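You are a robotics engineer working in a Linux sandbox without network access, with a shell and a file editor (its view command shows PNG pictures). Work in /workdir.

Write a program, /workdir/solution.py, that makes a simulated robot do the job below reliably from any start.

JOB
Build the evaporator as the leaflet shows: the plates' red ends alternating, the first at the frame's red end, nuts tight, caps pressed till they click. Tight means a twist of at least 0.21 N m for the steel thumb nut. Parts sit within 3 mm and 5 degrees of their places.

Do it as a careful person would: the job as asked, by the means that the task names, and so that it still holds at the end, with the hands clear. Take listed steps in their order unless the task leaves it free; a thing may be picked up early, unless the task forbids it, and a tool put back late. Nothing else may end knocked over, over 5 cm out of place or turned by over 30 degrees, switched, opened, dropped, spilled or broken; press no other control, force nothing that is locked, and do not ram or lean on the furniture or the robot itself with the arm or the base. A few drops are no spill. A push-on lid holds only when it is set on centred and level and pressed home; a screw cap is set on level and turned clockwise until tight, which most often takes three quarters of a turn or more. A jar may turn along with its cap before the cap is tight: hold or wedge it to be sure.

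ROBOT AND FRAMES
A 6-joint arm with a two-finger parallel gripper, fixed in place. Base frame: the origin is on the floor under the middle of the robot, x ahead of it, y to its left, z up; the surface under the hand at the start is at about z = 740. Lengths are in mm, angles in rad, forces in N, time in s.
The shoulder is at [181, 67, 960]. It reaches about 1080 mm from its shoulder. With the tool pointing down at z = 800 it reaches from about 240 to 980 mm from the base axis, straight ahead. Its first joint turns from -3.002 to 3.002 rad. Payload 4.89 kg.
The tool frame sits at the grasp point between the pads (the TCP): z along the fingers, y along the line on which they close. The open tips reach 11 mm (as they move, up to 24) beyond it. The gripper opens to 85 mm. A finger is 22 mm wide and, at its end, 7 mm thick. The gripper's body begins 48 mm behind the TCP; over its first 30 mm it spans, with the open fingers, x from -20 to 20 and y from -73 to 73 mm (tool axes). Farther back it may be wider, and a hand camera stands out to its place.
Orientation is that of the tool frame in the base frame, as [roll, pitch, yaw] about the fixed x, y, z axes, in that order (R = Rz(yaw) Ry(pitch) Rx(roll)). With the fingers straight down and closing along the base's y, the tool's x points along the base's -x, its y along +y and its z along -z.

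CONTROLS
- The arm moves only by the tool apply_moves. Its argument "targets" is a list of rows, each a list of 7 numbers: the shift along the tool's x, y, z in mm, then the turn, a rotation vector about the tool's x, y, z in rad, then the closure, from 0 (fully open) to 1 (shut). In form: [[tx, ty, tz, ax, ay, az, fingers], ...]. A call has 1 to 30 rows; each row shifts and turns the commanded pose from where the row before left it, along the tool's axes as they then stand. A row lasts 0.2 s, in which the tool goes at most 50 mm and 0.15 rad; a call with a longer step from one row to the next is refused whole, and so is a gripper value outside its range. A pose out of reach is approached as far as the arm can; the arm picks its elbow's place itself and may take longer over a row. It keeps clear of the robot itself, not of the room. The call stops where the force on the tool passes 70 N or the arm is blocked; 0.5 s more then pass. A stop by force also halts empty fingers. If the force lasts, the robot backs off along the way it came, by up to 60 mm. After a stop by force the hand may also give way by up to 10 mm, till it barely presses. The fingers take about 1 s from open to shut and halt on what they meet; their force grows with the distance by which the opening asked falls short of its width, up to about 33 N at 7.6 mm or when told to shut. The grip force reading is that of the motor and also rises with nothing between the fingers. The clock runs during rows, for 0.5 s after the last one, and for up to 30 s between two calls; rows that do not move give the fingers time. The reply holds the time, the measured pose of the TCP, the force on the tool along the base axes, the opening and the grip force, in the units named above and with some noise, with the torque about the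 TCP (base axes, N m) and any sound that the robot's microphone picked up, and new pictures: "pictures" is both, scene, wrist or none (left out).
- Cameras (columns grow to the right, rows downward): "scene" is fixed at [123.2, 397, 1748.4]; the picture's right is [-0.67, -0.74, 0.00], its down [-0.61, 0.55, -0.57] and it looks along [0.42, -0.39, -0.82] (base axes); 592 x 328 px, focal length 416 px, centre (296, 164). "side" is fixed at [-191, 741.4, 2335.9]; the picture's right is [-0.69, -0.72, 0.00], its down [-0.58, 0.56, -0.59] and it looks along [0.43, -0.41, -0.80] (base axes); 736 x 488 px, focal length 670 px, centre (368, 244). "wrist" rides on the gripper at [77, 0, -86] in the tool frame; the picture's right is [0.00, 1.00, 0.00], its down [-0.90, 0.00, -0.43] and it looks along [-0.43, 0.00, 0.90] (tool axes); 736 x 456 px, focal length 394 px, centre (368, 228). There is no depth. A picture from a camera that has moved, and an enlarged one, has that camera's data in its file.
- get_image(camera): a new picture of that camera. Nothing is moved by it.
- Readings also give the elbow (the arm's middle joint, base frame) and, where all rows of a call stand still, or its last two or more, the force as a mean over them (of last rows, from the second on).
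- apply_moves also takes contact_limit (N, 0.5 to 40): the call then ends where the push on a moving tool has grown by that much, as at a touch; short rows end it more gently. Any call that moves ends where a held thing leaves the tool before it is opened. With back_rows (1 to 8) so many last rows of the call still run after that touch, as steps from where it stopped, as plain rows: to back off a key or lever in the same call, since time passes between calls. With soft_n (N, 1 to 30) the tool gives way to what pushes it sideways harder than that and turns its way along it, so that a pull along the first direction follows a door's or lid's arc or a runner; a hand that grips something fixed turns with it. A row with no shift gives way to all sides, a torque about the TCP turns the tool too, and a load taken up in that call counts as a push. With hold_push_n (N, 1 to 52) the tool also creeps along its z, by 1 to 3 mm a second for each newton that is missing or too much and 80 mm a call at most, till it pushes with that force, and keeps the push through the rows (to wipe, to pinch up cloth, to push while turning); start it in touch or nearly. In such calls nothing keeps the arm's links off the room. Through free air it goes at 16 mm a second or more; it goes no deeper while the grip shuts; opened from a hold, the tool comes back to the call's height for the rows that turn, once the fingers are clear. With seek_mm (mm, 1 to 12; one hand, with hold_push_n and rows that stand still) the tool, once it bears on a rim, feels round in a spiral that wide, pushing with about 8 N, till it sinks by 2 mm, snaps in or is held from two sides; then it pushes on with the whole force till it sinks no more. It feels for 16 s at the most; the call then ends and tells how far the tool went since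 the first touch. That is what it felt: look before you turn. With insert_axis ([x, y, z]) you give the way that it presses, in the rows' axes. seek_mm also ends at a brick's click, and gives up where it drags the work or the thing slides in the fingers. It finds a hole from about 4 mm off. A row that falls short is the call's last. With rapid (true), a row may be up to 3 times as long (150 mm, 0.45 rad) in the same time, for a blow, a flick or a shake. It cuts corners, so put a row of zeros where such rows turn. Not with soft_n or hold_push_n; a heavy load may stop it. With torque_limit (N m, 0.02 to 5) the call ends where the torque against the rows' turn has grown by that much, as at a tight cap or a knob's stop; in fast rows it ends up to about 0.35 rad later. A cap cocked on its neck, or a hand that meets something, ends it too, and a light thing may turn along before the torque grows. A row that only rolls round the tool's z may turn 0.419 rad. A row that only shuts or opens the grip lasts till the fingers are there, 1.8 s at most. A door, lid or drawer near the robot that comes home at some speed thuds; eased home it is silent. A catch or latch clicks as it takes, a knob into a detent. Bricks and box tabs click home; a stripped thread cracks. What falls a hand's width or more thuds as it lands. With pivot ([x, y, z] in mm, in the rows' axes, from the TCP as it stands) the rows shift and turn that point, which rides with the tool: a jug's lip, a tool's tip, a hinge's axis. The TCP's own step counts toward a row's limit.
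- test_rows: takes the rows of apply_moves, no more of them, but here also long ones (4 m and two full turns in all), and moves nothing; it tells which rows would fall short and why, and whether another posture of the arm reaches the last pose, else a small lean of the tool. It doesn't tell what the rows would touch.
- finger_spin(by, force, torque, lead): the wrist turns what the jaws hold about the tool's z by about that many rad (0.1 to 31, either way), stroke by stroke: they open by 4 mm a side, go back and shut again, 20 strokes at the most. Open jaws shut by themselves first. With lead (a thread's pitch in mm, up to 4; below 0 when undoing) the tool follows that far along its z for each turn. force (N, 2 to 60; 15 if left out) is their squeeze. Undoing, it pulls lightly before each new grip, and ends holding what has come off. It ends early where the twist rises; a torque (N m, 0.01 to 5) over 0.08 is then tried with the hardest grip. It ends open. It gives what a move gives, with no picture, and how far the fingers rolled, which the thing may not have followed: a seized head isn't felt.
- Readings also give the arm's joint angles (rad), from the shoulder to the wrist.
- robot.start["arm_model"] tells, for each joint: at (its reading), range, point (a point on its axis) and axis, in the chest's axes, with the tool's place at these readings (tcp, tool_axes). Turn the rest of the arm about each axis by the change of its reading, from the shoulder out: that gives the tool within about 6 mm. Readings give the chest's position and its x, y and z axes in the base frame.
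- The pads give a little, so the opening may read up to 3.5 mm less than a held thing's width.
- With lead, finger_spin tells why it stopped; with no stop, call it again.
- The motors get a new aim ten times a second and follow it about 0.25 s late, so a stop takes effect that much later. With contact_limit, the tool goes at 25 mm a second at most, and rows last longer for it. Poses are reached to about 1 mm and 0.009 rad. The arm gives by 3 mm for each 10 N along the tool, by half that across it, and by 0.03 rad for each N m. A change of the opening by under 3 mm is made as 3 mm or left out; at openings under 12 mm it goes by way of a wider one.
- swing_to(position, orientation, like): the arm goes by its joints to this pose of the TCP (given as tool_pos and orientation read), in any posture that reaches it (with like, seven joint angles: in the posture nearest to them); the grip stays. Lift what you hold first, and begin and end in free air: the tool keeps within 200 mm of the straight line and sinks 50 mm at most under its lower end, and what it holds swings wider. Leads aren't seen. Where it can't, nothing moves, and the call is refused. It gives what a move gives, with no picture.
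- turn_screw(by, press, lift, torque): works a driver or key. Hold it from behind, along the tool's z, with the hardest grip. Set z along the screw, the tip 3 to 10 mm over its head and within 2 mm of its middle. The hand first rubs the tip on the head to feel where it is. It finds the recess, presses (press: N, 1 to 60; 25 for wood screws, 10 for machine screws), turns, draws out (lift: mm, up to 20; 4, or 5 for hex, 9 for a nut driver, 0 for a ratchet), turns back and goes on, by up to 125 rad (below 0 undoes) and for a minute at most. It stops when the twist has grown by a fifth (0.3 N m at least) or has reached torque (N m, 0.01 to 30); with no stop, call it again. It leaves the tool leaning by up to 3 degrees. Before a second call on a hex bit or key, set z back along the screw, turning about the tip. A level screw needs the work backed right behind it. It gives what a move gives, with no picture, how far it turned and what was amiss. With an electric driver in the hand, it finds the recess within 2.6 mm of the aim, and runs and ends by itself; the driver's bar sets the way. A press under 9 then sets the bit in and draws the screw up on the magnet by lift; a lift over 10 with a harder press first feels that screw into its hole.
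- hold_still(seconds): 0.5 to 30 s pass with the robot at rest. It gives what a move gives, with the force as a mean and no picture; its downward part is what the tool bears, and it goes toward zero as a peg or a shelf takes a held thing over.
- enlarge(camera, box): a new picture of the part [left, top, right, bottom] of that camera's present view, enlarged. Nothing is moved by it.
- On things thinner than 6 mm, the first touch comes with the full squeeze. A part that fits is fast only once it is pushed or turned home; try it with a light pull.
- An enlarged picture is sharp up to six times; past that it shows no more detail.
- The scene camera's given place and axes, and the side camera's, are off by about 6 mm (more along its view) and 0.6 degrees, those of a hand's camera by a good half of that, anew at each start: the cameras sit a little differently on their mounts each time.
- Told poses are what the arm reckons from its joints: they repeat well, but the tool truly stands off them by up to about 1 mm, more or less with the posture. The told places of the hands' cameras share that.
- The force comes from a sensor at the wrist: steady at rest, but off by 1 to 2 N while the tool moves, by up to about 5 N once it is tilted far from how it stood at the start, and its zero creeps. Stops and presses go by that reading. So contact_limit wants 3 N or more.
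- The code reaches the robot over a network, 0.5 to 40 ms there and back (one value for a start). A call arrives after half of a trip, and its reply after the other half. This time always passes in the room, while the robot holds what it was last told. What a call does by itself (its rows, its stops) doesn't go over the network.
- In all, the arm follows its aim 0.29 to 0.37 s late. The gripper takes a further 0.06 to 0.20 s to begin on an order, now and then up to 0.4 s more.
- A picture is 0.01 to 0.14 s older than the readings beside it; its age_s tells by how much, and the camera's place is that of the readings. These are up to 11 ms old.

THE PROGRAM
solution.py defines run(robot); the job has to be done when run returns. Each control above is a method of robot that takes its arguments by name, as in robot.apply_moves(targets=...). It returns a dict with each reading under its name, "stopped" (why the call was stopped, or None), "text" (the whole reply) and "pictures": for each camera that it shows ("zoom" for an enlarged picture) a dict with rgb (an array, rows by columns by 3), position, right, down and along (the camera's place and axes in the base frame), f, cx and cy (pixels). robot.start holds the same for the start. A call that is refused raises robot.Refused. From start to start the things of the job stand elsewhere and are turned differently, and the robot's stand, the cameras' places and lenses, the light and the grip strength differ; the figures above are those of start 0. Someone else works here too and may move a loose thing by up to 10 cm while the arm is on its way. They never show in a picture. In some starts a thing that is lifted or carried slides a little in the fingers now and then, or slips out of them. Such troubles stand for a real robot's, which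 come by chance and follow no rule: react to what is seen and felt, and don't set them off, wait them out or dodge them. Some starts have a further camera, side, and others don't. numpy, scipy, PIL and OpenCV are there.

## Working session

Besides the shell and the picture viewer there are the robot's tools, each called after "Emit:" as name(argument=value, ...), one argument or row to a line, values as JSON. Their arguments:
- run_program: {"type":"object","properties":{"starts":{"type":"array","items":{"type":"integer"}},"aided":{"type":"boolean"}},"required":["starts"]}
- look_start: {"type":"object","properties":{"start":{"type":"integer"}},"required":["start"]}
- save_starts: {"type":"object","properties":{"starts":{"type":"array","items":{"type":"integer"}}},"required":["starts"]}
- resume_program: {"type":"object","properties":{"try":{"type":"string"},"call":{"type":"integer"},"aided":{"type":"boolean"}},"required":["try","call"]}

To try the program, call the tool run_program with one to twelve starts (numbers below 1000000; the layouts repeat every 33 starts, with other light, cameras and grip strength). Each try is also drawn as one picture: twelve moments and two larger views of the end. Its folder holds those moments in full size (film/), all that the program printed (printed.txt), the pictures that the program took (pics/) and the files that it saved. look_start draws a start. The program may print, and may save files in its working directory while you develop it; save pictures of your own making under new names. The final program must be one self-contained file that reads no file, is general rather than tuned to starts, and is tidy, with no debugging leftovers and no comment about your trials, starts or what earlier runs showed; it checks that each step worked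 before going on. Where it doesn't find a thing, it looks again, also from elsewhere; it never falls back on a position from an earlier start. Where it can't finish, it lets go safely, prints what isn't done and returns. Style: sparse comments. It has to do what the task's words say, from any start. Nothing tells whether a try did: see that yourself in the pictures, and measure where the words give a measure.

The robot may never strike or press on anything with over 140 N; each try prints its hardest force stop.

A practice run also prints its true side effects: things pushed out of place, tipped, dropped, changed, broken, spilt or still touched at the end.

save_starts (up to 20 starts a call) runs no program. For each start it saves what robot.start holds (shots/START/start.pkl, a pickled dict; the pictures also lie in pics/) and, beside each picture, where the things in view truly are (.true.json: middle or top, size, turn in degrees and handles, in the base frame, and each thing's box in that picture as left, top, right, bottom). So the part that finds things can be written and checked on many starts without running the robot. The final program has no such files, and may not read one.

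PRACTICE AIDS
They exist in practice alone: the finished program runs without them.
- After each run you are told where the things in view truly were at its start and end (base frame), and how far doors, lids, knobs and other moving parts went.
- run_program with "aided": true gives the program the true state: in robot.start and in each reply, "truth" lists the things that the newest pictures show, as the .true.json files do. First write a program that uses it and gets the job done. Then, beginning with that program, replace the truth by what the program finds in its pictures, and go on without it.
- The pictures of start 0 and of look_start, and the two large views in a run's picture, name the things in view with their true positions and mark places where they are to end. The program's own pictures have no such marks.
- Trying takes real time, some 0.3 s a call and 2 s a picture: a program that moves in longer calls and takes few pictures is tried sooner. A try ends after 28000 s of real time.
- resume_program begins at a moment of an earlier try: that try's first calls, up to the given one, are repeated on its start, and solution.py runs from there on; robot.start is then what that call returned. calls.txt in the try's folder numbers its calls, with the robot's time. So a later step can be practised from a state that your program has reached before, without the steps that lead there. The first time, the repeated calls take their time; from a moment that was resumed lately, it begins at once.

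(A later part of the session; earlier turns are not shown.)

Emit:
run_program(
  starts=[76,77,71,68,52,57,66,63],
)

```text
start 76: the program ran to its end; ended at 1892 s after 939 calls; force stops 0; side effects: none; picture: runs/035_start76/film.png
truly, at the start (base frame, mm): evaporator frame middle [600.0, -439.0, 780.0], turned -133.0 degrees; channel plate middle [639.0, -124.0, 756.0], turned -124.0 degrees; channel plate middle [239.0, -492.0, 756.0], turned -135.0 degrees; channel plate middle [706.0, -173.0, 756.0], turned -125.0 degrees; channel plate middle [299.0, -550.0, 756.0], turned -136.0 degrees; channel plate middle [773.0, -222.0, 756.0], turned -124.0 degrees; channel plate middle [359.0, -608.0, 756.0], turned -135.0 degrees; channel plate middle [841.0, -270.0, 756.0], turned -125.0 degrees; channel plate middle [418.0, -665.0, 756.0], turned -136.0 degrees; blue pressure plate middle [448.0, -263.0, 756.0], turned -135.0 degrees; steel thumb nut middle [715.0, 8.0, 748.0], turned -151.0 degrees; steel thumb nut middle [810.0, 26.0, 748.0], turned 119.0 degrees; steel thumb nut middle [892.0, -29.0, 748.0], turned -172.0 degrees; steel thumb nut middle [1006.0, -123.0, 748.0], turned 107.0 degrees; yellow port cap middle [233.0, -694.0, 749.0], turned -144.0 degrees; yellow port cap middle [124.0, -572.0, 749.0], turned 52.0 degrees
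truly, at the end (base frame, mm): evaporator frame middle [600.0, -439.0, 780.0], turned -134.0 degrees; channel plate middle [600.0, -439.0, 770.0], turned 47.0 degrees; channel plate middle [600.0, -439.0, 766.0], turned -133.0 degrees; channel plate middle [600.0, -439.0, 778.0], turned 46.0 degrees; channel plate middle [600.0, -439.0, 774.0], turned -133.0 degrees; channel plate middle [601.0, -439.0, 786.0], turned 46.0 degrees; channel plate middle [600.0, -439.0, 782.0], turned -134.0 degrees; channel plate middle [601.0, -439.0, 794.0], turned 46.0 degrees; channel plate middle [601.0, -439.0, 790.0], turned -134.0 degrees; blue pressure plate middle [601.0, -439.0, 812.0], turned -134.0 degrees; steel thumb nut middle [611.0, -428.0, 829.0], turned 164.0 degrees; steel thumb nut middle [557.0, -540.0, 767.0], turned 173.0 degrees; steel thumb nut middle [544.0, -431.0, 816.0], turned -128.0 degrees; steel thumb nut middle [656.0, -447.0, 816.0], turned 28.0 degrees; yellow port cap middle [563.0, -499.0, 821.0], turned -82.0 degrees; yellow port cap middle [543.0, -480.0, 821.0], turned 98.0 degrees
The evaporator is built.
939 miss press@209 search press@209+2 | drop seated False@259 search nut@259+6 miss lying@267 search nut@267+4 miss lying@273 miss lying@275 search nut@275+9 miss nut@291 search nut@291+4 miss lying@297 miss lying@299 search nut@299+27 miss lying@328 search nut@328+11 miss nut@341 miss lying@343 search nut@343+9 miss nut@358 search nut@358+4 miss lying@364 miss lying@366 search nut@366+2 miss lying@370 search nut@370+15 miss lying@387 search nut@387+9 miss lying@398 search nut@398+9 miss nut@413 FAILED no nut could be picked up@413 | drop seated False@443 miss lying@445 search nut@445+13 miss lying@460 search nut@460+4 miss lying@466 search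 nut@466+19 miss lying@487 search nut@487+11 miss nut@500 search nut@500+2 miss lying@504 search nut@504+11 miss lying@517 search nut@517+9 miss lying@528 search nut@528+11 miss nut@541 miss lying@543 search nut@543+6 miss lying@551 search nut@551+17 miss lying@570 search nut@570+11 miss nut@583 search nut@583+4 miss lying@589 search nut@589+11 miss nut@602 miss nut@604 FAILED no nut could be picked up@604 | drop search nut@624+2 miss lying@628 miss lying@638 search nut@638+6 miss lying@678 search nut@678+2 miss lying@682 search nut@682+11 seek@712 | drop search nut@730+2 | drop search cap@774+2 | drop seated False@822 search cap@822+2 | drop seated False@872 search cap@872+11 | drop

start 77: the program ran to its end; ended at 1906 s after 1190 calls; force stops 0; side effects: none; picture: runs/035_start77/film.png
truly, at the start (base frame, mm): evaporator frame middle [536.0, -534.0, 780.0], turned -122.0 degrees; channel plate middle [576.0, -245.0, 756.0], turned -122.0 degrees; channel plate middle [227.0, -598.0, 756.0], turned -133.0 degrees; channel plate middle [645.0, -291.0, 756.0], turned -123.0 degrees; channel plate middle [289.0, -654.0, 756.0], turned -134.0 degrees; channel plate middle [714.0, -337.0, 756.0], turned -122.0 degrees; channel plate middle [350.0, -710.0, 756.0], turned -133.0 degrees; channel plate middle [784.0, -383.0, 756.0], turned -123.0 degrees; channel plate middle [411.0, -766.0, 756.0], turned -134.0 degrees; blue pressure plate middle [398.0, -423.0, 756.0], turned -146.0 degrees; steel thumb nut middle [799.0, -78.0, 748.0], turned 84.0 degrees; steel thumb nut middle [792.0, -170.0, 748.0], turned 123.0 degrees; steel thumb nut middle [934.0, -303.0, 748.0], turned -104.0 degrees; steel thumb nut middle [999.0, -291.0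, 748.0], turned 136.0 degrees; yellow port cap middle [250.0, -859.0, 749.0], turned 67.0 degrees; yellow port cap middle [236.0, -799.0, 749.0], turned -4.0 degrees
truly, at the end (base frame, mm): evaporator frame middle [536.0, -534.0, 780.0], turned -122.0 degrees; channel plate middle [536.0, -534.0, 766.0], turned -122.0 degrees; channel plate middle [536.0, -533.0, 770.0], turned 58.0 degrees; channel plate middle [536.0, -534.0, 774.0], turned -122.0 degrees; channel plate middle [536.0, -535.0, 778.0], turned 58.0 degrees; channel plate middle [536.0, -534.0, 782.0], turned -122.0 degrees; channel plate middle [536.0, -535.0, 786.0], turned 58.0 degrees; channel plate middle [536.0, -535.0, 790.0], turned -122.0 degrees; channel plate middle [536.0, -535.0, 794.0], turned 58.0 degrees; blue pressure plate middle [535.0, -534.0, 812.0], turned -122.0 degrees; steel thumb nut middle [515.0, -481.0, 816.0], turned 66.0 degrees; steel thumb nut middle [593.0, -530.0, 816.0], turned 176.0 degrees; steel thumb nut middle [557.0, -586.0, 816.0], turned -116.0 degrees; steel thumb nut middle [480.0, -537.0, 816.0], turned -175.0 degrees; yellow port cap middle [561.0, -469.0, 821.0], turned 32.0 degrees; yellow port cap middle [510.0, -600.0, 821.0], turned 54.0 degrees
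The evaporator is built.
1190 | drop search nut@250+2 | drop search nut@288+11 miss lying@301 miss lying@303 miss lying@310 seek@327 | miss lying@332 search nut@332+29 drop seated False@384 search nut@384+4 seek@404 | miss lying@409 miss lying@411 miss lying@413 miss lying@415 search nut@415+24 miss lying@441 search nut@441+32 miss lying@475 search nut@475+32 miss lying@509 miss lying@511 search nut@511+15 miss nut@528 search nut@528+32 miss lying@562 search nut@562+15 miss nut@579 search nut@579+32 miss lying@613 search nut@613+15 miss nut@630 search nut@630+38 miss lying@670 search nut@670+24 miss lying@696 search nut@696+34 standup lying nut@742 drop search nut@755+2 | drop seated False@810 search cap@810+2 miss cap@821 search cap@821+2 miss cap@832 search cap@832+2 seek@855 | drop | drop search cap@902+2 miss cap@906 miss lying@915 search cap@915+2 standup lying cap@931 | drop seated False@1004 search cap@1004+2 miss lying@1014 search cap@1014+2 miss lying@1025 search cap@1025+2 miss lying@1035 search cap@1035+2 miss lying@1049 search cap@1049+2 miss lying@1060 search cap@1060+2 miss lying@1070 search cap@1070+2 miss lying@1080 search cap@1080+2 miss lying@1090 search cap@1090+2 miss lying@1104 search cap@1104+2 miss lying@1114 search cap@1114+2 miss lying@1124 search cap@1124+2 miss lying@1134 search cap@1134+2 miss lying@1145 search cap@1145+2 miss lying@1155 search cap@1155+2 miss lying@1166 search cap@1166+2 miss lying@1180 FAILED no cap could be picked up@1180

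start 71: the program ran to its end; ended at 1387 s after 841 calls; force stops 0; side effects: none; picture: runs/035_start71/film.png
truly, at the start (base frame, mm): evaporator frame middle [463.0, -546.0, 780.0], turned -127.0 degrees; channel plate middle [511.0, -217.0, 756.0], turned -132.0 degrees; channel plate middle [145.0, -571.0, 756.0], turned -136.0 degrees; channel plate middle [571.0, -274.0, 756.0], turned -133.0 degrees; channel plate middle [203.0, -630.0, 756.0], turned -137.0 degrees; channel plate middle [632.0, -331.0, 756.0], turned -132.0 degrees; channel plate middle [262.0, -689.0, 756.0], turned -136.0 degrees; channel plate middle [692.0, -388.0, 756.0], turned -133.0 degrees; channel plate middle [320.0, -748.0, 756.0], turned -137.0 degrees; blue pressure plate middle [359.0, -395.0, 756.0], turned -135.0 degrees; steel thumb nut middle [638.0, -50.0, 748.0], turned 66.0 degrees; steel thumb nut middle [712.0, -174.0, 748.0], turned 5.0 degrees; steel thumb nut middle [888.0, -247.0, 748.0], turned -96.0 degrees; steel thumb nut middle [866.0, -402.0, 748.0], turned -179.0 degrees; yellow port cap middle [149.0, -763.0, 749.0], turned 153.0 degrees; yellow port cap middle [80.0, -843.0, 749.0], turned -24.0 degrees
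truly, at the end (base frame, mm): evaporator frame middle [463.0, -546.0, 780.0], turned -127.0 degrees; channel plate middle [463.0, -546.0, 766.0], turned -127.0 degrees; channel plate middle [463.0, -546.0, 770.0], turned 53.0 degrees; channel plate middle [463.0, -546.0, 774.0], turned -127.0 degrees; channel plate middle [463.0, -546.0, 778.0], turned 53.0 degrees; channel plate middle [463.0, -546.0, 782.0], turned -127.0 degrees; channel plate middle [463.0, -546.0, 786.0], turned 53.0 degrees; channel plate middle [463.0, -546.0, 790.0], turned -127.0 degrees; channel plate middle [463.0, -546.0, 794.0], turned 53.0 degrees; blue pressure plate middle [463.0, -547.0, 812.0], turned -127.0 degrees; steel thumb nut middle [553.0, -445.0, 753.0], turned -108.0 degrees; steel thumb nut middle [480.0, -600.0, 816.0], turned -57.0 degrees; steel thumb nut middle [406.0, -544.0, 816.0], turned -159.0 degrees; steel thumb nut middle [866.0, -402.0, 748.0], turned -179.0 degrees; yellow port cap middle [410.0, -594.0, 821.0], turned 172.0 degrees; yellow port cap middle [493.0, -483.0, 821.0], turned 23.0 degrees
The evaporator is built.
841 slip chann@89 search chann@92+2 slip chann@220 search chann@223+2 | miss nut@283 search nut@283+2 drop search nut@304+2 miss lying@308 miss lying@310 search nut@310+2 miss lying@314 search nut@314+2 miss lying@327 miss lying@330 search nut@330+2 miss lying@334 miss lying@336 miss lying@338 miss lying@340 miss lying@342 miss lying@344 miss lying@346 miss lying@349 search nut@349+2 miss lying@353 miss lying@355 miss lying@357 FAILED no nut could be picked up@357 | miss lying@361 miss lying@363 miss lying@365 miss lying@367 miss lying@369 miss lying@371 drop miss lying@386 miss lying@388 | slip nut@421 search nut@424+2 drop miss lying@443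 miss lying@445 miss lying@447 miss lying@449 miss lying@451 miss lying@453 miss lying@455 miss lying@457 miss lying@459 miss lying@461 miss lying@463 miss lying@465 search nut@465+2 slip nut@481 miss lying@486 miss lying@488 miss lying@490 miss lying@492 miss lying@494 miss lying@496 miss lying@498 miss lying@500 miss lying@502 search nut@502+2 standup nut@520 seek@566 | miss lying@571 miss lying@573 miss lying@575 miss lying@577 miss lying@579 miss lying@581 miss lying@583 miss lying@585 miss lying@587 miss lying@589 miss lying@591 miss lying@593 miss lying@595 miss lying@597 miss lying@599 miss lying@601 FAILED no nut could be picked up@601 | drop | drop | drop seated False@680 search cap@680+2 standup lying cap@696 | drop seated False@766 search cap@766+65 FAILED a cap is nowhere to be seen@831

start 68: the program ran to its end; ended at 1392 s after 889 calls; force stops 0; side effects: none; picture: runs/035_start68/film.png
truly, at the start (base frame, mm): evaporator frame middle [455.0, -512.0, 780.0], turned 43.0 degrees; channel plate middle [509.0, -219.0, 756.0], turned -134.0 degrees; channel plate middle [155.0, -599.0, 756.0], turned -131.0 degrees; channel plate middle [568.0, -278.0, 756.0], turned -134.0 degrees; channel plate middle [219.0, -652.0, 756.0], turned -132.0 degrees; channel plate middle [626.0, -337.0, 756.0], turned -134.0 degrees; channel plate middle [283.0, -705.0, 756.0], turned -131.0 degrees; channel plate middle [685.0, -395.0, 756.0], turned -134.0 degrees; channel plate middle [347.0, -758.0, 756.0], turned -132.0 degrees; blue pressure plate middle [306.0, -406.0, 756.0], turned -135.0 degrees; steel thumb nut middle [738.0, -135.0, 748.0], turned 167.0 degrees; steel thumb nut middle [721.0, -239.0, 748.0], turned 59.0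 degrees; steel thumb nut middle [811.0, -183.0, 748.0], turned 170.0 degrees; steel thumb nut middle [855.0, -366.0, 748.0], turned -107.0 degrees; yellow port cap middle [15.0, -722.0, 749.0], turned -17.0 degrees; yellow port cap middle [83.0, -758.0, 749.0], turned 155.0 degrees
truly, at the end (base frame, mm): evaporator frame middle [455.0, -511.0, 780.0], turned 43.0 degrees; channel plate middle [455.0, -511.0, 766.0], turned 43.0 degrees; channel plate middle [455.0, -512.0, 774.0], turned 43.0 degrees; channel plate middle [455.0, -511.0, 770.0], turned -137.0 degrees; channel plate middle [454.0, -511.0, 782.0], turned 43.0 degrees; channel plate middle [455.0, -511.0, 778.0], turned -137.0 degrees; channel plate middle [455.0, -511.0, 786.0], turned -137.0 degrees; channel plate middle [455.0, -511.0, 790.0], turned 43.0 degrees; channel plate middle [455.0, -511.0, 794.0], turned -137.0 degrees; blue pressure plate middle [456.0, -511.0, 812.0], turned -137.0 degrees; steel thumb nut middle [399.0, -500.0, 816.0], turned 132.0 degrees; steel thumb nut middle [462.0, -567.0, 816.0], turned 33.0 degrees; steel thumb nut middle [510.0, -522.0, 816.0], turned 59.0 degrees; steel thumb nut middle [418.0, -520.0, 812.0], turned -142.0 degrees; yellow port cap middle [515.0, -474.0, 821.0], turned -16.0 degrees; yellow port cap middle [497.0, -454.0, 821.0], turned -119.0 degrees
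The evaporator is built.
889 slip press@225 search press@228+2 | drop search nut@269+2 | drop search nut@305+2 miss nut@315 search nut@315+2 miss nut@323 search nut@323+4 miss nut@336 search nut@336+2 miss nut@344 search nut@344+2 miss lying@348 miss nut@354 miss lying@356 miss nut@362 search nut@362+2 miss nut@371 search nut@371+2 miss nut@379 search nut@379+2 miss nut@387 miss lying@389 search nut@389+4 miss nut@399 search nut@399+2 miss nut@407 miss lying@409 search nut@409+4 miss lying@415 FAILED no nut could be picked up@415 | miss nut@425 drop search nut@438+2 miss nut@446 standup nut@460 miss nut@476 standup nut@488 | miss nut@535 drop seated False@562 search nut@562+2 miss lying@566 miss lying@568 standup nut@580 | slip cap@650 search cap@653+2 standup cap@667 drop search cap@671+2 standup cap@684 | drop seated False@764 search cap@764+9 miss cap@781 search cap@781+2 | drop search cap@818+2 | drop search cap@862+2

start 52: the program ran to its end; ended at 1935 s after 1157 calls; force stops 0; side effects: none; picture: runs/035_start52/film.png
truly, at the start (base frame, mm): evaporator frame middle [585.0, -421.0, 780.0], turned 41.0 degrees; channel plate middle [595.0, -97.0, 756.0], turned -130.0 degrees; channel plate middle [214.0, -482.0, 756.0], turned -130.0 degrees; channel plate middle [657.0, -152.0, 756.0], turned -131.0 degrees; channel plate middle [279.0, -534.0, 756.0], turned -131.0 degrees; channel plate middle [720.0, -206.0, 756.0], turned -130.0 degrees; channel plate middle [343.0, -587.0, 756.0], turned -130.0 degrees; channel plate middle [782.0, -261.0, 756.0], turned -131.0 degrees; channel plate middle [408.0, -639.0, 756.0], turned -131.0 degrees; blue pressure plate middle [435.0, -291.0, 756.0], turned -131.0 degrees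; steel thumb nut middle [754.0, 75.0, 748.0], turned 174.0 degrees; steel thumb nut middle [778.0, -26.0, 748.0], turned -81.0 degrees; steel thumb nut middle [878.0, -116.0, 748.0], turned -27.0 degrees; steel thumb nut middle [938.0, -162.0, 748.0], turned 160.0 degrees; yellow port cap middle [155.0, -714.0, 749.0], turned 124.0 degrees; yellow port cap middle [198.0, -644.0, 749.0], turned -9.0 degrees
truly, at the end (base frame, mm): evaporator frame middle [584.0, -421.0, 780.0], turned 41.0 degrees; channel plate middle [583.0, -421.0, 770.0], turned -139.0 degrees; channel plate middle [584.0, -422.0, 766.0], turned 41.0 degrees; channel plate middle [584.0, -421.0, 778.0], turned -139.0 degrees; channel plate middle [585.0, -421.0, 774.0], turned 41.0 degrees; channel plate middle [584.0, -421.0, 786.0], turned -139.0 degrees; channel plate middle [584.0, -421.0, 782.0], turned 41.0 degrees; channel plate middle [584.0, -421.0, 794.0], turned -139.0 degrees; channel plate middle [584.0, -421.0, 790.0], turned 41.0 degrees; blue pressure plate middle [584.0, -422.0, 812.0], turned -139.0 degrees; steel thumb nut middle [590.0, -477.0, 816.0], turned 118.0 degrees; steel thumb nut middle [724.0, -120.0, 755.0], turned -22.0 degrees; steel thumb nut middle [579.0, -365.0, 816.0], turned -53.0 degrees; steel thumb nut middle [639.0, -434.0, 816.0], turned 108.0 degrees; yellow port cap middle [627.0, -366.0, 821.0], turned 60.0 degrees; yellow port cap middle [645.0, -386.0, 821.0], turned 81.0 degrees
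The evaporator is built.
1157 | drop | drop search nut@272+4 miss lying@278 search nut@278+4 miss lying@284 miss lying@286 search nut@286+11 miss lying@299 search nut@299+6 miss lying@307 search nut@307+15 | miss lying@344 search nut@344+21 drop | search nut@390+40 miss lying@432 search nut@432+26 miss lying@460 search nut@460+34 miss lying@496 miss lying@498 search nut@498+36 miss lying@536 search nut@536+26 miss lying@564 search nut@564+32 miss lying@598 search nut@598+40 miss lying@640 search nut@640+24 miss lying@666 search nut@666+32 miss lying@700 search nut@700+36 miss lying@738 miss lying@740 search nut@740+26 miss lying@768 search nut@768+34 miss lying@804 search nut@804+36 miss lying@842 miss lying@844 FAILED no nut could be picked up@844 | drop seated False@873 search cap@873+2 | drop seated False@924 search cap@924+2 search cap@958+2 seek@981 | drop seated False@1010 search cap@1010+21 seek@1049 | search cap@1054+23 miss cap@1079 search cap@1079+4 miss cap@1095 search cap@1095+4 standup cap@1116 drop search cap@1125+2 seek@1149

start 57: the program ran to its end; ended at 1093 s after 698 calls; force stops 0; side effects: none; picture: runs/035_start57/film.png
truly, at the start (base frame, mm): evaporator frame middle [600.0, -537.0, 780.0], turned -132.0 degrees; channel plate middle [649.0, -205.0, 756.0], turned -122.0 degrees; channel plate middle [272.0, -565.0, 756.0], turned -140.0 degrees; channel plate middle [719.0, -250.0, 756.0], turned -123.0 degrees; channel plate middle [327.0, -627.0, 756.0], turned -141.0 degrees; channel plate middle [788.0, -296.0, 756.0], turned -122.0 degrees; channel plate middle [381.0, -690.0, 756.0], turned -140.0 degrees; channel plate middle [858.0, -341.0, 756.0], turned -123.0 degrees; channel plate middle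 [436.0, -753.0, 756.0], turned -141.0 degrees; blue pressure plate middle [453.0, -419.0, 756.0], turned -129.0 degrees; steel thumb nut middle [837.0, -116.0, 748.0], turned 140.0 degrees; steel thumb nut middle [897.0, -152.0, 748.0], turned -160.0 degrees; steel thumb nut middle [991.0, -224.0, 748.0], turned -15.0 degrees; steel thumb nut middle [1040.0, -346.0, 748.0], turned -36.0 degrees; yellow port cap middle [209.0, -833.0, 749.0], turned 59.0 degrees; yellow port cap middle [304.0, -852.0, 749.0], turned -159.0 degrees
truly, at the end (base frame, mm): evaporator frame middle [600.0, -537.0, 780.0], turned -132.0 degrees; channel plate middle [599.0, -537.0, 770.0], turned 48.0 degrees; channel plate middle [600.0, -538.0, 766.0], turned -132.0 degrees; channel plate middle [600.0, -538.0, 778.0], turned 48.0 degrees; channel plate middle [600.0, -538.0, 774.0], turned -132.0 degrees; channel plate middle [600.0, -537.0, 786.0], turned 48.0 degrees; channel plate middle [599.0, -537.0, 782.0], turned -132.0 degrees; channel plate middle [600.0, -538.0, 794.0], turned 48.0 degrees; channel plate middle [600.0, -537.0, 790.0], turned -132.0 degrees; blue pressure plate middle [599.0, -537.0, 812.0], turned -132.0 degrees; steel thumb nut middle [588.0, -482.0, 816.0], turned 90.0 degrees; steel thumb nut middle [612.0, -592.0, 816.0], turned 180.0 degrees; steel thumb nut middle [544.0, -530.0, 816.0], turned -93.0 degrees; steel thumb nut middle [656.0, -544.0, 816.0], turned -53.0 degrees; yellow port cap middle [562.0, -597.0, 821.0], turned 146.0 degrees; yellow port cap middle [636.0, -477.0, 821.0], turned -104.0 degrees
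The evaporator is built.
698 aims2@210 | drop | drop search nut@271+2 standup nut@285 | miss nut@354 search nut@354+2 drop search nut@369+2 miss nut@380 search nut@380+4 miss nut@391 search nut@391+4 miss nut@403 search nut@403+6 miss nut@417 search nut@417+2 miss lying@421 search nut@421+4 search nut@456+2 | drop seated False@500 search nut@500+2 seek@523 | drop | drop search cap@570+2 seek@589 | drop | drop search cap@637+2 standup lying cap@653 seek@690

start 66: the program ran to its end; ended at 1314 s after 901 calls; force stops 0; side effects: none; picture: runs/035_start66/film.png
truly, at the start (base frame, mm): evaporator frame middle [672.0, -93.0, 780.0], turned -75.0 degrees; channel plate middle [465.0, 155.0, 756.0], turned -89.0 degrees; channel plate middle [446.0, -332.0, 756.0], turned -95.0 degrees; channel plate middle [548.0, 155.0, 756.0], turned -89.0 degrees; channel plate middle [529.0, -337.0, 756.0], turned -96.0 degrees; channel plate middle [631.0, 155.0, 756.0], turned -89.0 degrees; channel plate middle [612.0, -343.0, 756.0], turned -95.0 degrees; channel plate middle [714.0, 155.0, 756.0], turned -89.0 degrees; channel plate middle [695.0, -348.0, 756.0], turned -96.0 degrees; blue pressure plate middle [475.0, -86.0, 756.0], turned -86.0 degrees; steel thumb nut middle [544.0, 369.0, 748.0], turned -76.0 degrees; steel thumb nut middle [598.0, 291.0, 748.0], turned -84.0 degrees; steel thumb nut middle [643.0, 359.0, 748.0], turned -44.0 degrees; steel thumb nut middle [830.0, 405.0, 748.0], turned -66.0 degrees; yellow port cap middle [452.0, -581.0, 749.0], turned 139.0 degrees; yellow port cap middle [624.0, -499.0, 749.0], turned -95.0 degrees
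truly, at the end (base frame, mm): evaporator frame middle [672.0, -93.0, 780.0], turned -75.0 degrees; channel plate middle [672.0, -93.0, 766.0], turned -75.0 degrees; channel plate middle [672.0, -93.0, 770.0], turned 105.0 degrees; channel plate middle [672.0, -93.0, 774.0], turned -75.0 degrees; channel plate middle [672.0, -94.0, 778.0], turned 105.0 degrees; channel plate middle [673.0, -93.0, 782.0], turned -75.0 degrees; channel plate middle [672.0, -93.0, 786.0], turned 105.0 degrees; channel plate middle [672.0, -94.0, 790.0], turned -75.0 degrees; channel plate middle [672.0, -94.0, 794.0], turned 105.0 degrees; blue pressure plate middle [673.0, -94.0, 812.0], turned -75.0 degrees; steel thumb nut middle [619.0, -73.0, 816.0], turned -1.0 degrees; steel thumb nut middle [725.0, -113.0, 816.0], turned 121.0 degrees; steel thumb nut middle [636.0, -137.0, 816.0], turned 22.0 degrees; steel thumb nut middle [708.0, -49.0, 816.0], turned 102.0 degrees; yellow port cap middle [668.0, -23.0, 821.0], turned 116.0 degrees; yellow port cap middle [678.0, -164.0, 821.0], turned -40.0 degrees
The evaporator is built.
901 | drop search nut@254+2 | drop search nut@292+2 standup lying nut@309 | drop search nut@369+2 miss lying@381 search nut@381+2 standup nut@396 | drop seated False@472 search nut@472+2 standup nut@487 | drop search cap@549+2 | miss cap@574 search cap@574+27 drop seated False@625 search cap@625+9 standup lying cap@648 | miss cap@700 search cap@700+21 drop | search cap@745+30 miss cap@777 search cap@777+24 standup lying cap@816 drop search cap@821+2 standup cap@834

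start 63: the program ran to its end; ended at 1806 s after 1164 calls; force stops 0; side effects: none; picture: runs/035_start63/film.png
truly, at the start (base frame, mm): evaporator frame middle [604.0, -524.0, 780.0], turned -137.0 degrees; channel plate middle [630.0, -195.0, 756.0], turned -134.0 degrees; channel plate middle [297.0, -543.0, 756.0], turned -140.0 degrees; channel plate middle [689.0, -254.0, 756.0], turned -135.0 degrees; channel plate middle [352.0, -606.0, 756.0], turned -141.0 degrees; channel plate middle [747.0, -313.0, 756.0], turned -134.0 degrees; channel plate middle [406.0, -668.0, 756.0], turned -140.0 degrees; channel plate middle [805.0, -373.0, 756.0], turned -135.0 degrees; channel plate middle [461.0, -731.0, 756.0], turned -141.0 degrees; blue pressure plate middle [477.0, -381.0, 756.0], turned -134.0 degrees; steel thumb nut middle [721.0, -87.0, 748.0], turned -110.0 degrees; steel thumb nut middle [806.0, -131.0, 748.0], turned -101.0 degrees; steel thumb nut middle [923.0, -295.0, 748.0], turned 82.0 degrees; steel thumb nut middle [1006.0, -391.0, 748.0], turned -144.0 degrees; yellow port cap middle [155.0, -658.0, 749.0], turned -98.0 degrees; yellow port cap middle [208.0, -707.0, 749.0], turned 43.0 degrees
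truly, at the end (base frame, mm): evaporator frame middle [603.0, -524.0, 780.0], turned -137.0 degrees; channel plate middle [604.0, -524.0, 770.0], turned 43.0 degrees; channel plate middle [603.0, -524.0, 766.0], turned -137.0 degrees; channel plate middle [604.0, -524.0, 778.0], turned 43.0 degrees; channel plate middle [603.0, -524.0, 774.0], turned -137.0 degrees; channel plate middle [604.0, -524.0, 786.0], turned 43.0 degrees; channel plate middle [604.0, -524.0, 782.0], turned -137.0 degrees; channel plate middle [603.0, -524.0, 794.0], turned 43.0 degrees; channel plate middle [604.0, -523.0, 790.0], turned -137.0 degrees; blue pressure plate middle [604.0, -524.0, 812.0], turned -137.0 degrees; steel thumb nut middle [616.0, -518.0, 829.0], turned -134.0 degrees; steel thumb nut middle [611.0, -580.0, 816.0], turned -120.0 degrees; steel thumb nut middle [596.0, -468.0, 816.0], turned 50.0 degrees; steel thumb nut middle [548.0, -513.0, 816.0], turned -17.0 degrees; yellow port cap middle [545.0, -561.0, 821.0], turned 79.0 degrees; yellow port cap middle [430.0, -604.0, 763.0], turned 41.0 degrees
The evaporator is built.
1164 | drop seated False@258 search nut@258+2 miss lying@262 search nut@262+2 miss lying@266 search nut@266+9 | miss lying@297 search nut@297+29 drop | search nut@347+21 drop search nut@382+2 standup nut@394 | miss lying@447 search nut@447+32 miss lying@481 search nut@481+24 miss lying@507 miss lying@509 search nut@509+23 miss nut@534 search nut@534+24 miss lying@560 search nut@560+34 miss nut@596 miss lying@598 search nut@598+32 miss lying@632 search nut@632+24 miss lying@658 search nut@658+23 miss nut@683 search nut@683+24 miss lying@709 miss lying@711 search nut@711+23 miss nut@736 search nut@736+26 miss lying@764 miss lying@766 FAILED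 no nut could be picked up@766 | drop search cap@784+2 search cap@813+2 | drop search cap@858+2 miss cap@866 search cap@866+2 miss cap@874 search cap@874+2 miss cap@882 search cap@882+2 miss cap@890 search cap@890+2 miss cap@903 search cap@903+2 miss cap@914 search cap@914+2 miss cap@924 search cap@924+2 miss cap@932 search cap@932+2 miss cap@942 search cap@942+2 miss cap@950 search cap@950+2 miss cap@960 search cap@960+2 miss cap@969 search cap@969+2 miss cap@977 search cap@977+2 miss cap@985 search cap@985+2 miss cap@993 search cap@993+2 miss cap@1001 FAILED no cap could be picked up@1001 | drop search cap@1021+2 miss cap@1030 standup lying cap@1047 standup cap@1081 | drop
```

```bash
cd /workdir && wc -l src/*.py && cat src/a_arm.py
```

```text
  213 src/a_arm.py
  453 src/b_see.py
  742 src/c_job.py
 1408 total
"""Builds the plate evaporator: channel plates, pressure plate, thumb nuts and port caps."""
from contextlib import suppress
from functools import partial
from itertools import chain, permutations, product, takewhile

import cv2
import numpy as np
from scipy.ndimage import gaussian_filter1d
from scipy.spatial.transform import Rotation

TABLE = 740.0
UP = np.array([0.0, 0.0, 1.0])
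FULL_GAP = 85.3


class Failed(Exception):
    pass


# ---------------------------------------------------------------- geometry

def vec(*a):
    return np.array(a, float)


def norm(v):
    return float(np.linalg.norm(v))


def unit(v):
    return v / np.maximum(np.linalg.norm(v, axis=-1, keepdims=True), 1e-9)


def rotv(v):
    return Rotation.from_rotvec(v).as_matrix()


def turn_of(R):
    return Rotation.from_matrix(R).as_rotvec()


def rotz(a):
    return rotv(a * UP)


def down(yaw, pitch=0.0):
    """Tool axes with the fingers down; the camera looks towards yaw, and pitch swings the tips that way."""
    return rotz(yaw) @ rotv([0, -pitch, 0]) @ np.diag([-1.0, 1.0, -1.0])


class Pose:
    def __init__(self, t, R=np.eye(3)):
        self.t, self.R = np.array(t, float), R

    def __matmul__(self, other):
        return Pose(self.at(other.t), self.R @ other.R)

    def at(self, points):
        return np.asarray(points, float) @ self.R.T + self.t

    def inv(self):
        return Pose(-self.R.T @ self.t, self.R.T)

    def shifted(self, by):
        return Pose(self.t + by, self.R)

    @property
    def yaw(self):
        return float(np.arctan2(self.R[1, 0], self.R[0, 0]))


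def flat(x, y, z, yaw=0.0):
    return Pose([x, y, z], rotz(yaw))


def tip_reach(gap):
    """How far the fingertips stand beyond the TCP at an opening."""
    return np.sqrt(57.15 ** 2 - (gap / 2 - 5.2) ** 2) - 33.1


# ---------------------------------------------------------------- the arm

class Arm:
    WRIST_BACK, WRIST_LINK, WRIST_SIDE, STRETCH, ROLL_LIMIT = 242.0, 100.0, 134.0, 813.0, 2.98

    def __init__(self, robot):
        self.robot, self.read = robot, robot.start
        chest = Pose(self.read["chest position"], np.array(self.read["chest axes"], float).T)
        self.base = chest.at(self.read["arm_model"]["point"][0])
        self.closure = float(np.clip(1 - self.gap / FULL_GAP, 0, 1))
        self.aim = self.pose
        self.sounds = []

    @property
    def pose(self):
        return Pose(self.read["tool_pos"], Rotation.from_euler("xyz", self.read["orientation"]).as_matrix())

    @property
    def gap(self):
        return self.read["finger_gap"]

    def bearing(self, point):
        d = point - self.base
        return float(np.arctan2(d[1], d[0]))

    def wrist(self, point, z):
        """The wrist's centre, and the axes that the last joint's angle is counted from."""
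        centre = point - self.WRIST_BACK * z
        a = self.bearing(centre) - np.arcsin(min(1.0, self.WRIST_SIDE / norm((centre - self.base)[:2])))
        side = vec(-np.sin(a), np.cos(a), 0)
        out = unit(np.cross(z, side))
        return centre, out, np.cross(out, z), side

    def roll(self, pose):
        _, out, across, _ = self.wrist(pose.t, pose.R[:, 2])
        return float(np.arctan2(pose.R[:, 0] @ across, -pose.R[:, 0] @ out))

    def rolled(self, point, z, roll):
        _, out, across, _ = self.wrist(point, z)
        x = across * np.sin(roll) - out * np.cos(roll)
        return Pose(point, np.column_stack([x, np.cross(z, x), z]))

    def forearm_end(self, pose):
        centre, out, _, side = self.wrist(pose.t, pose.R[:, 2])
        return centre - self.WRIST_LINK * out - self.WRIST_SIDE * side

    def reaches(self, pose):
        d = self.forearm_end(pose) - self.base
        clear_of_body = norm(d[:2]) > 230 and -1.49 - 0.00079 * norm(d[:2]) < np.arctan2(d[1], d[0]) < 2.05
        return clear_of_body and norm(d) < self.STRETCH and abs(self.roll(pose)) < self.ROLL_LIMIT

    def note(self, reply):
        self.read = reply
        self.sounds += [str(v) for k, v in reply.items() if "sound" in k or "hear" in k]

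    def clicked(self):
        return any(word in sound for sound in self.sounds for word in ("click", "snap"))

    def rows(self, rows, **options):
        """Runs rows; tells whether all of them ran in full."""
        rows = [[float(v) for v in row] for row in rows]
        for i in range(0, len(rows), 30):
            self.note(self.robot.apply_moves(targets=rows[i:i + 30], **options))
            if self.read["stopped"] or any(k.startswith("out of reach") for k in self.read):
                return False
        return True

    def pulled_in(self, pose):
        """The pose, brought towards the robot or round to its front as far as it takes to reach it."""
        inward = unit((self.base - pose.t) * [1, 1, 0])
        nearer = (pose.shifted(d * way) for d in range(0, 320, 8) for way in (inward, np.cross(inward, UP)))
        return next((p for p in nearer if self.reaches(p)), pose)

    def path(self, start, goal, n):
        """Poses along a straight line, with the last joint turning evenly so that it stays in range."""
        z0, z1, r0, r1 = start.R[:, 2], goal.R[:, 2], self.roll(start), self.roll(goal)
        return [self.rolled(start.t + (goal.t - start.t) * s, unit(z0 + (z1 - z0) * s), r0 + (r1 - r0) * s)
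                for s in np.arange(1, n) / n] + [goal]

    def leg(self, start, goal, step):
        n = int(max(1, np.ceil(norm(goal.t - start.t) / step)))
        while True:
            path = self.path(start, goal, n)
            steps = [a.inv() @ b for a, b in zip([start] + path, path)]
            rows = [[*s.t, *turn_of(s.R), self.closure] for s in steps]
            most = max(norm(row[3:6]) for row in rows)
            if most < 0.145:
                return rows
            n = max(n + 1, int(n * most / 0.145))

    def move(self, *goals, step=45.0, gap=None, rest=1, **options):
        if gap is not None:
            self.closure = float(np.clip(1 - gap / FULL_GAP, 0, 1))
        start = self.aim
        rows = [row for a, b in zip((start,) + goals, goals) for row in self.leg(a, b, step)]
        done = self.rows(rows + [[0] * 6 + [self.closure]] * rest, **options)
        goal, now = goals[-1], self.pose
        if not done and "contact_limit" in options and len(goals) == 1:
            way = unit(goal.t - start.t)
            self.aim = Pose(start.t + way * (way @ (now.t - start.t)), goal.R)
        elif not done:
            self.aim = now
        elif options:
            self.aim = goal
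        else:
            self.aim = Pose((goal.t + now.t) / 2, rotv(0.3 * turn_of(now.R @ goal.R.T)) @ goal.R)
        return done

    def settle(self, goal, **options):
        """Moves, and repeats the move until the reading agrees with the goal."""
        for slack in (0.4, 0.5, 0.6, 0.7, 0.8, 0.9):
            if not self.move(goal, **options):
                return False
            now = self.pose
            if norm((now.t - goal.t)[:2]) < slack and abs(turn_of(now.R @ goal.R.T)[2]) < 0.0055:
                break
        return True

    def grip(self, gap):
        self.closure = float(np.clip(1 - gap / FULL_GAP, 0, 1))
        self.rows([[0] * 6 + [self.closure]] * 2)

    def twist(self, angle, **options):
        """Rolls the tool round its own z."""
        n = int(np.ceil(abs(angle) / 0.4))
        done = self.rows([[0, 0, 0, 0, 0, angle / n, self.closure]] * n, **options)
        self.aim = self.aim @ Pose([0, 0, 0], rotz(angle)) if done else self.pose
        return done

    def seek(self):
        """Feels round for a hole straight below, and pushes down into it."""
        self.rows([[0] * 6 + [self.closure]] * 2, hold_push_n=8, seek_mm=4, insert_axis=(-self.pose.R[2]).tolist())
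        self.aim = self.pose
```

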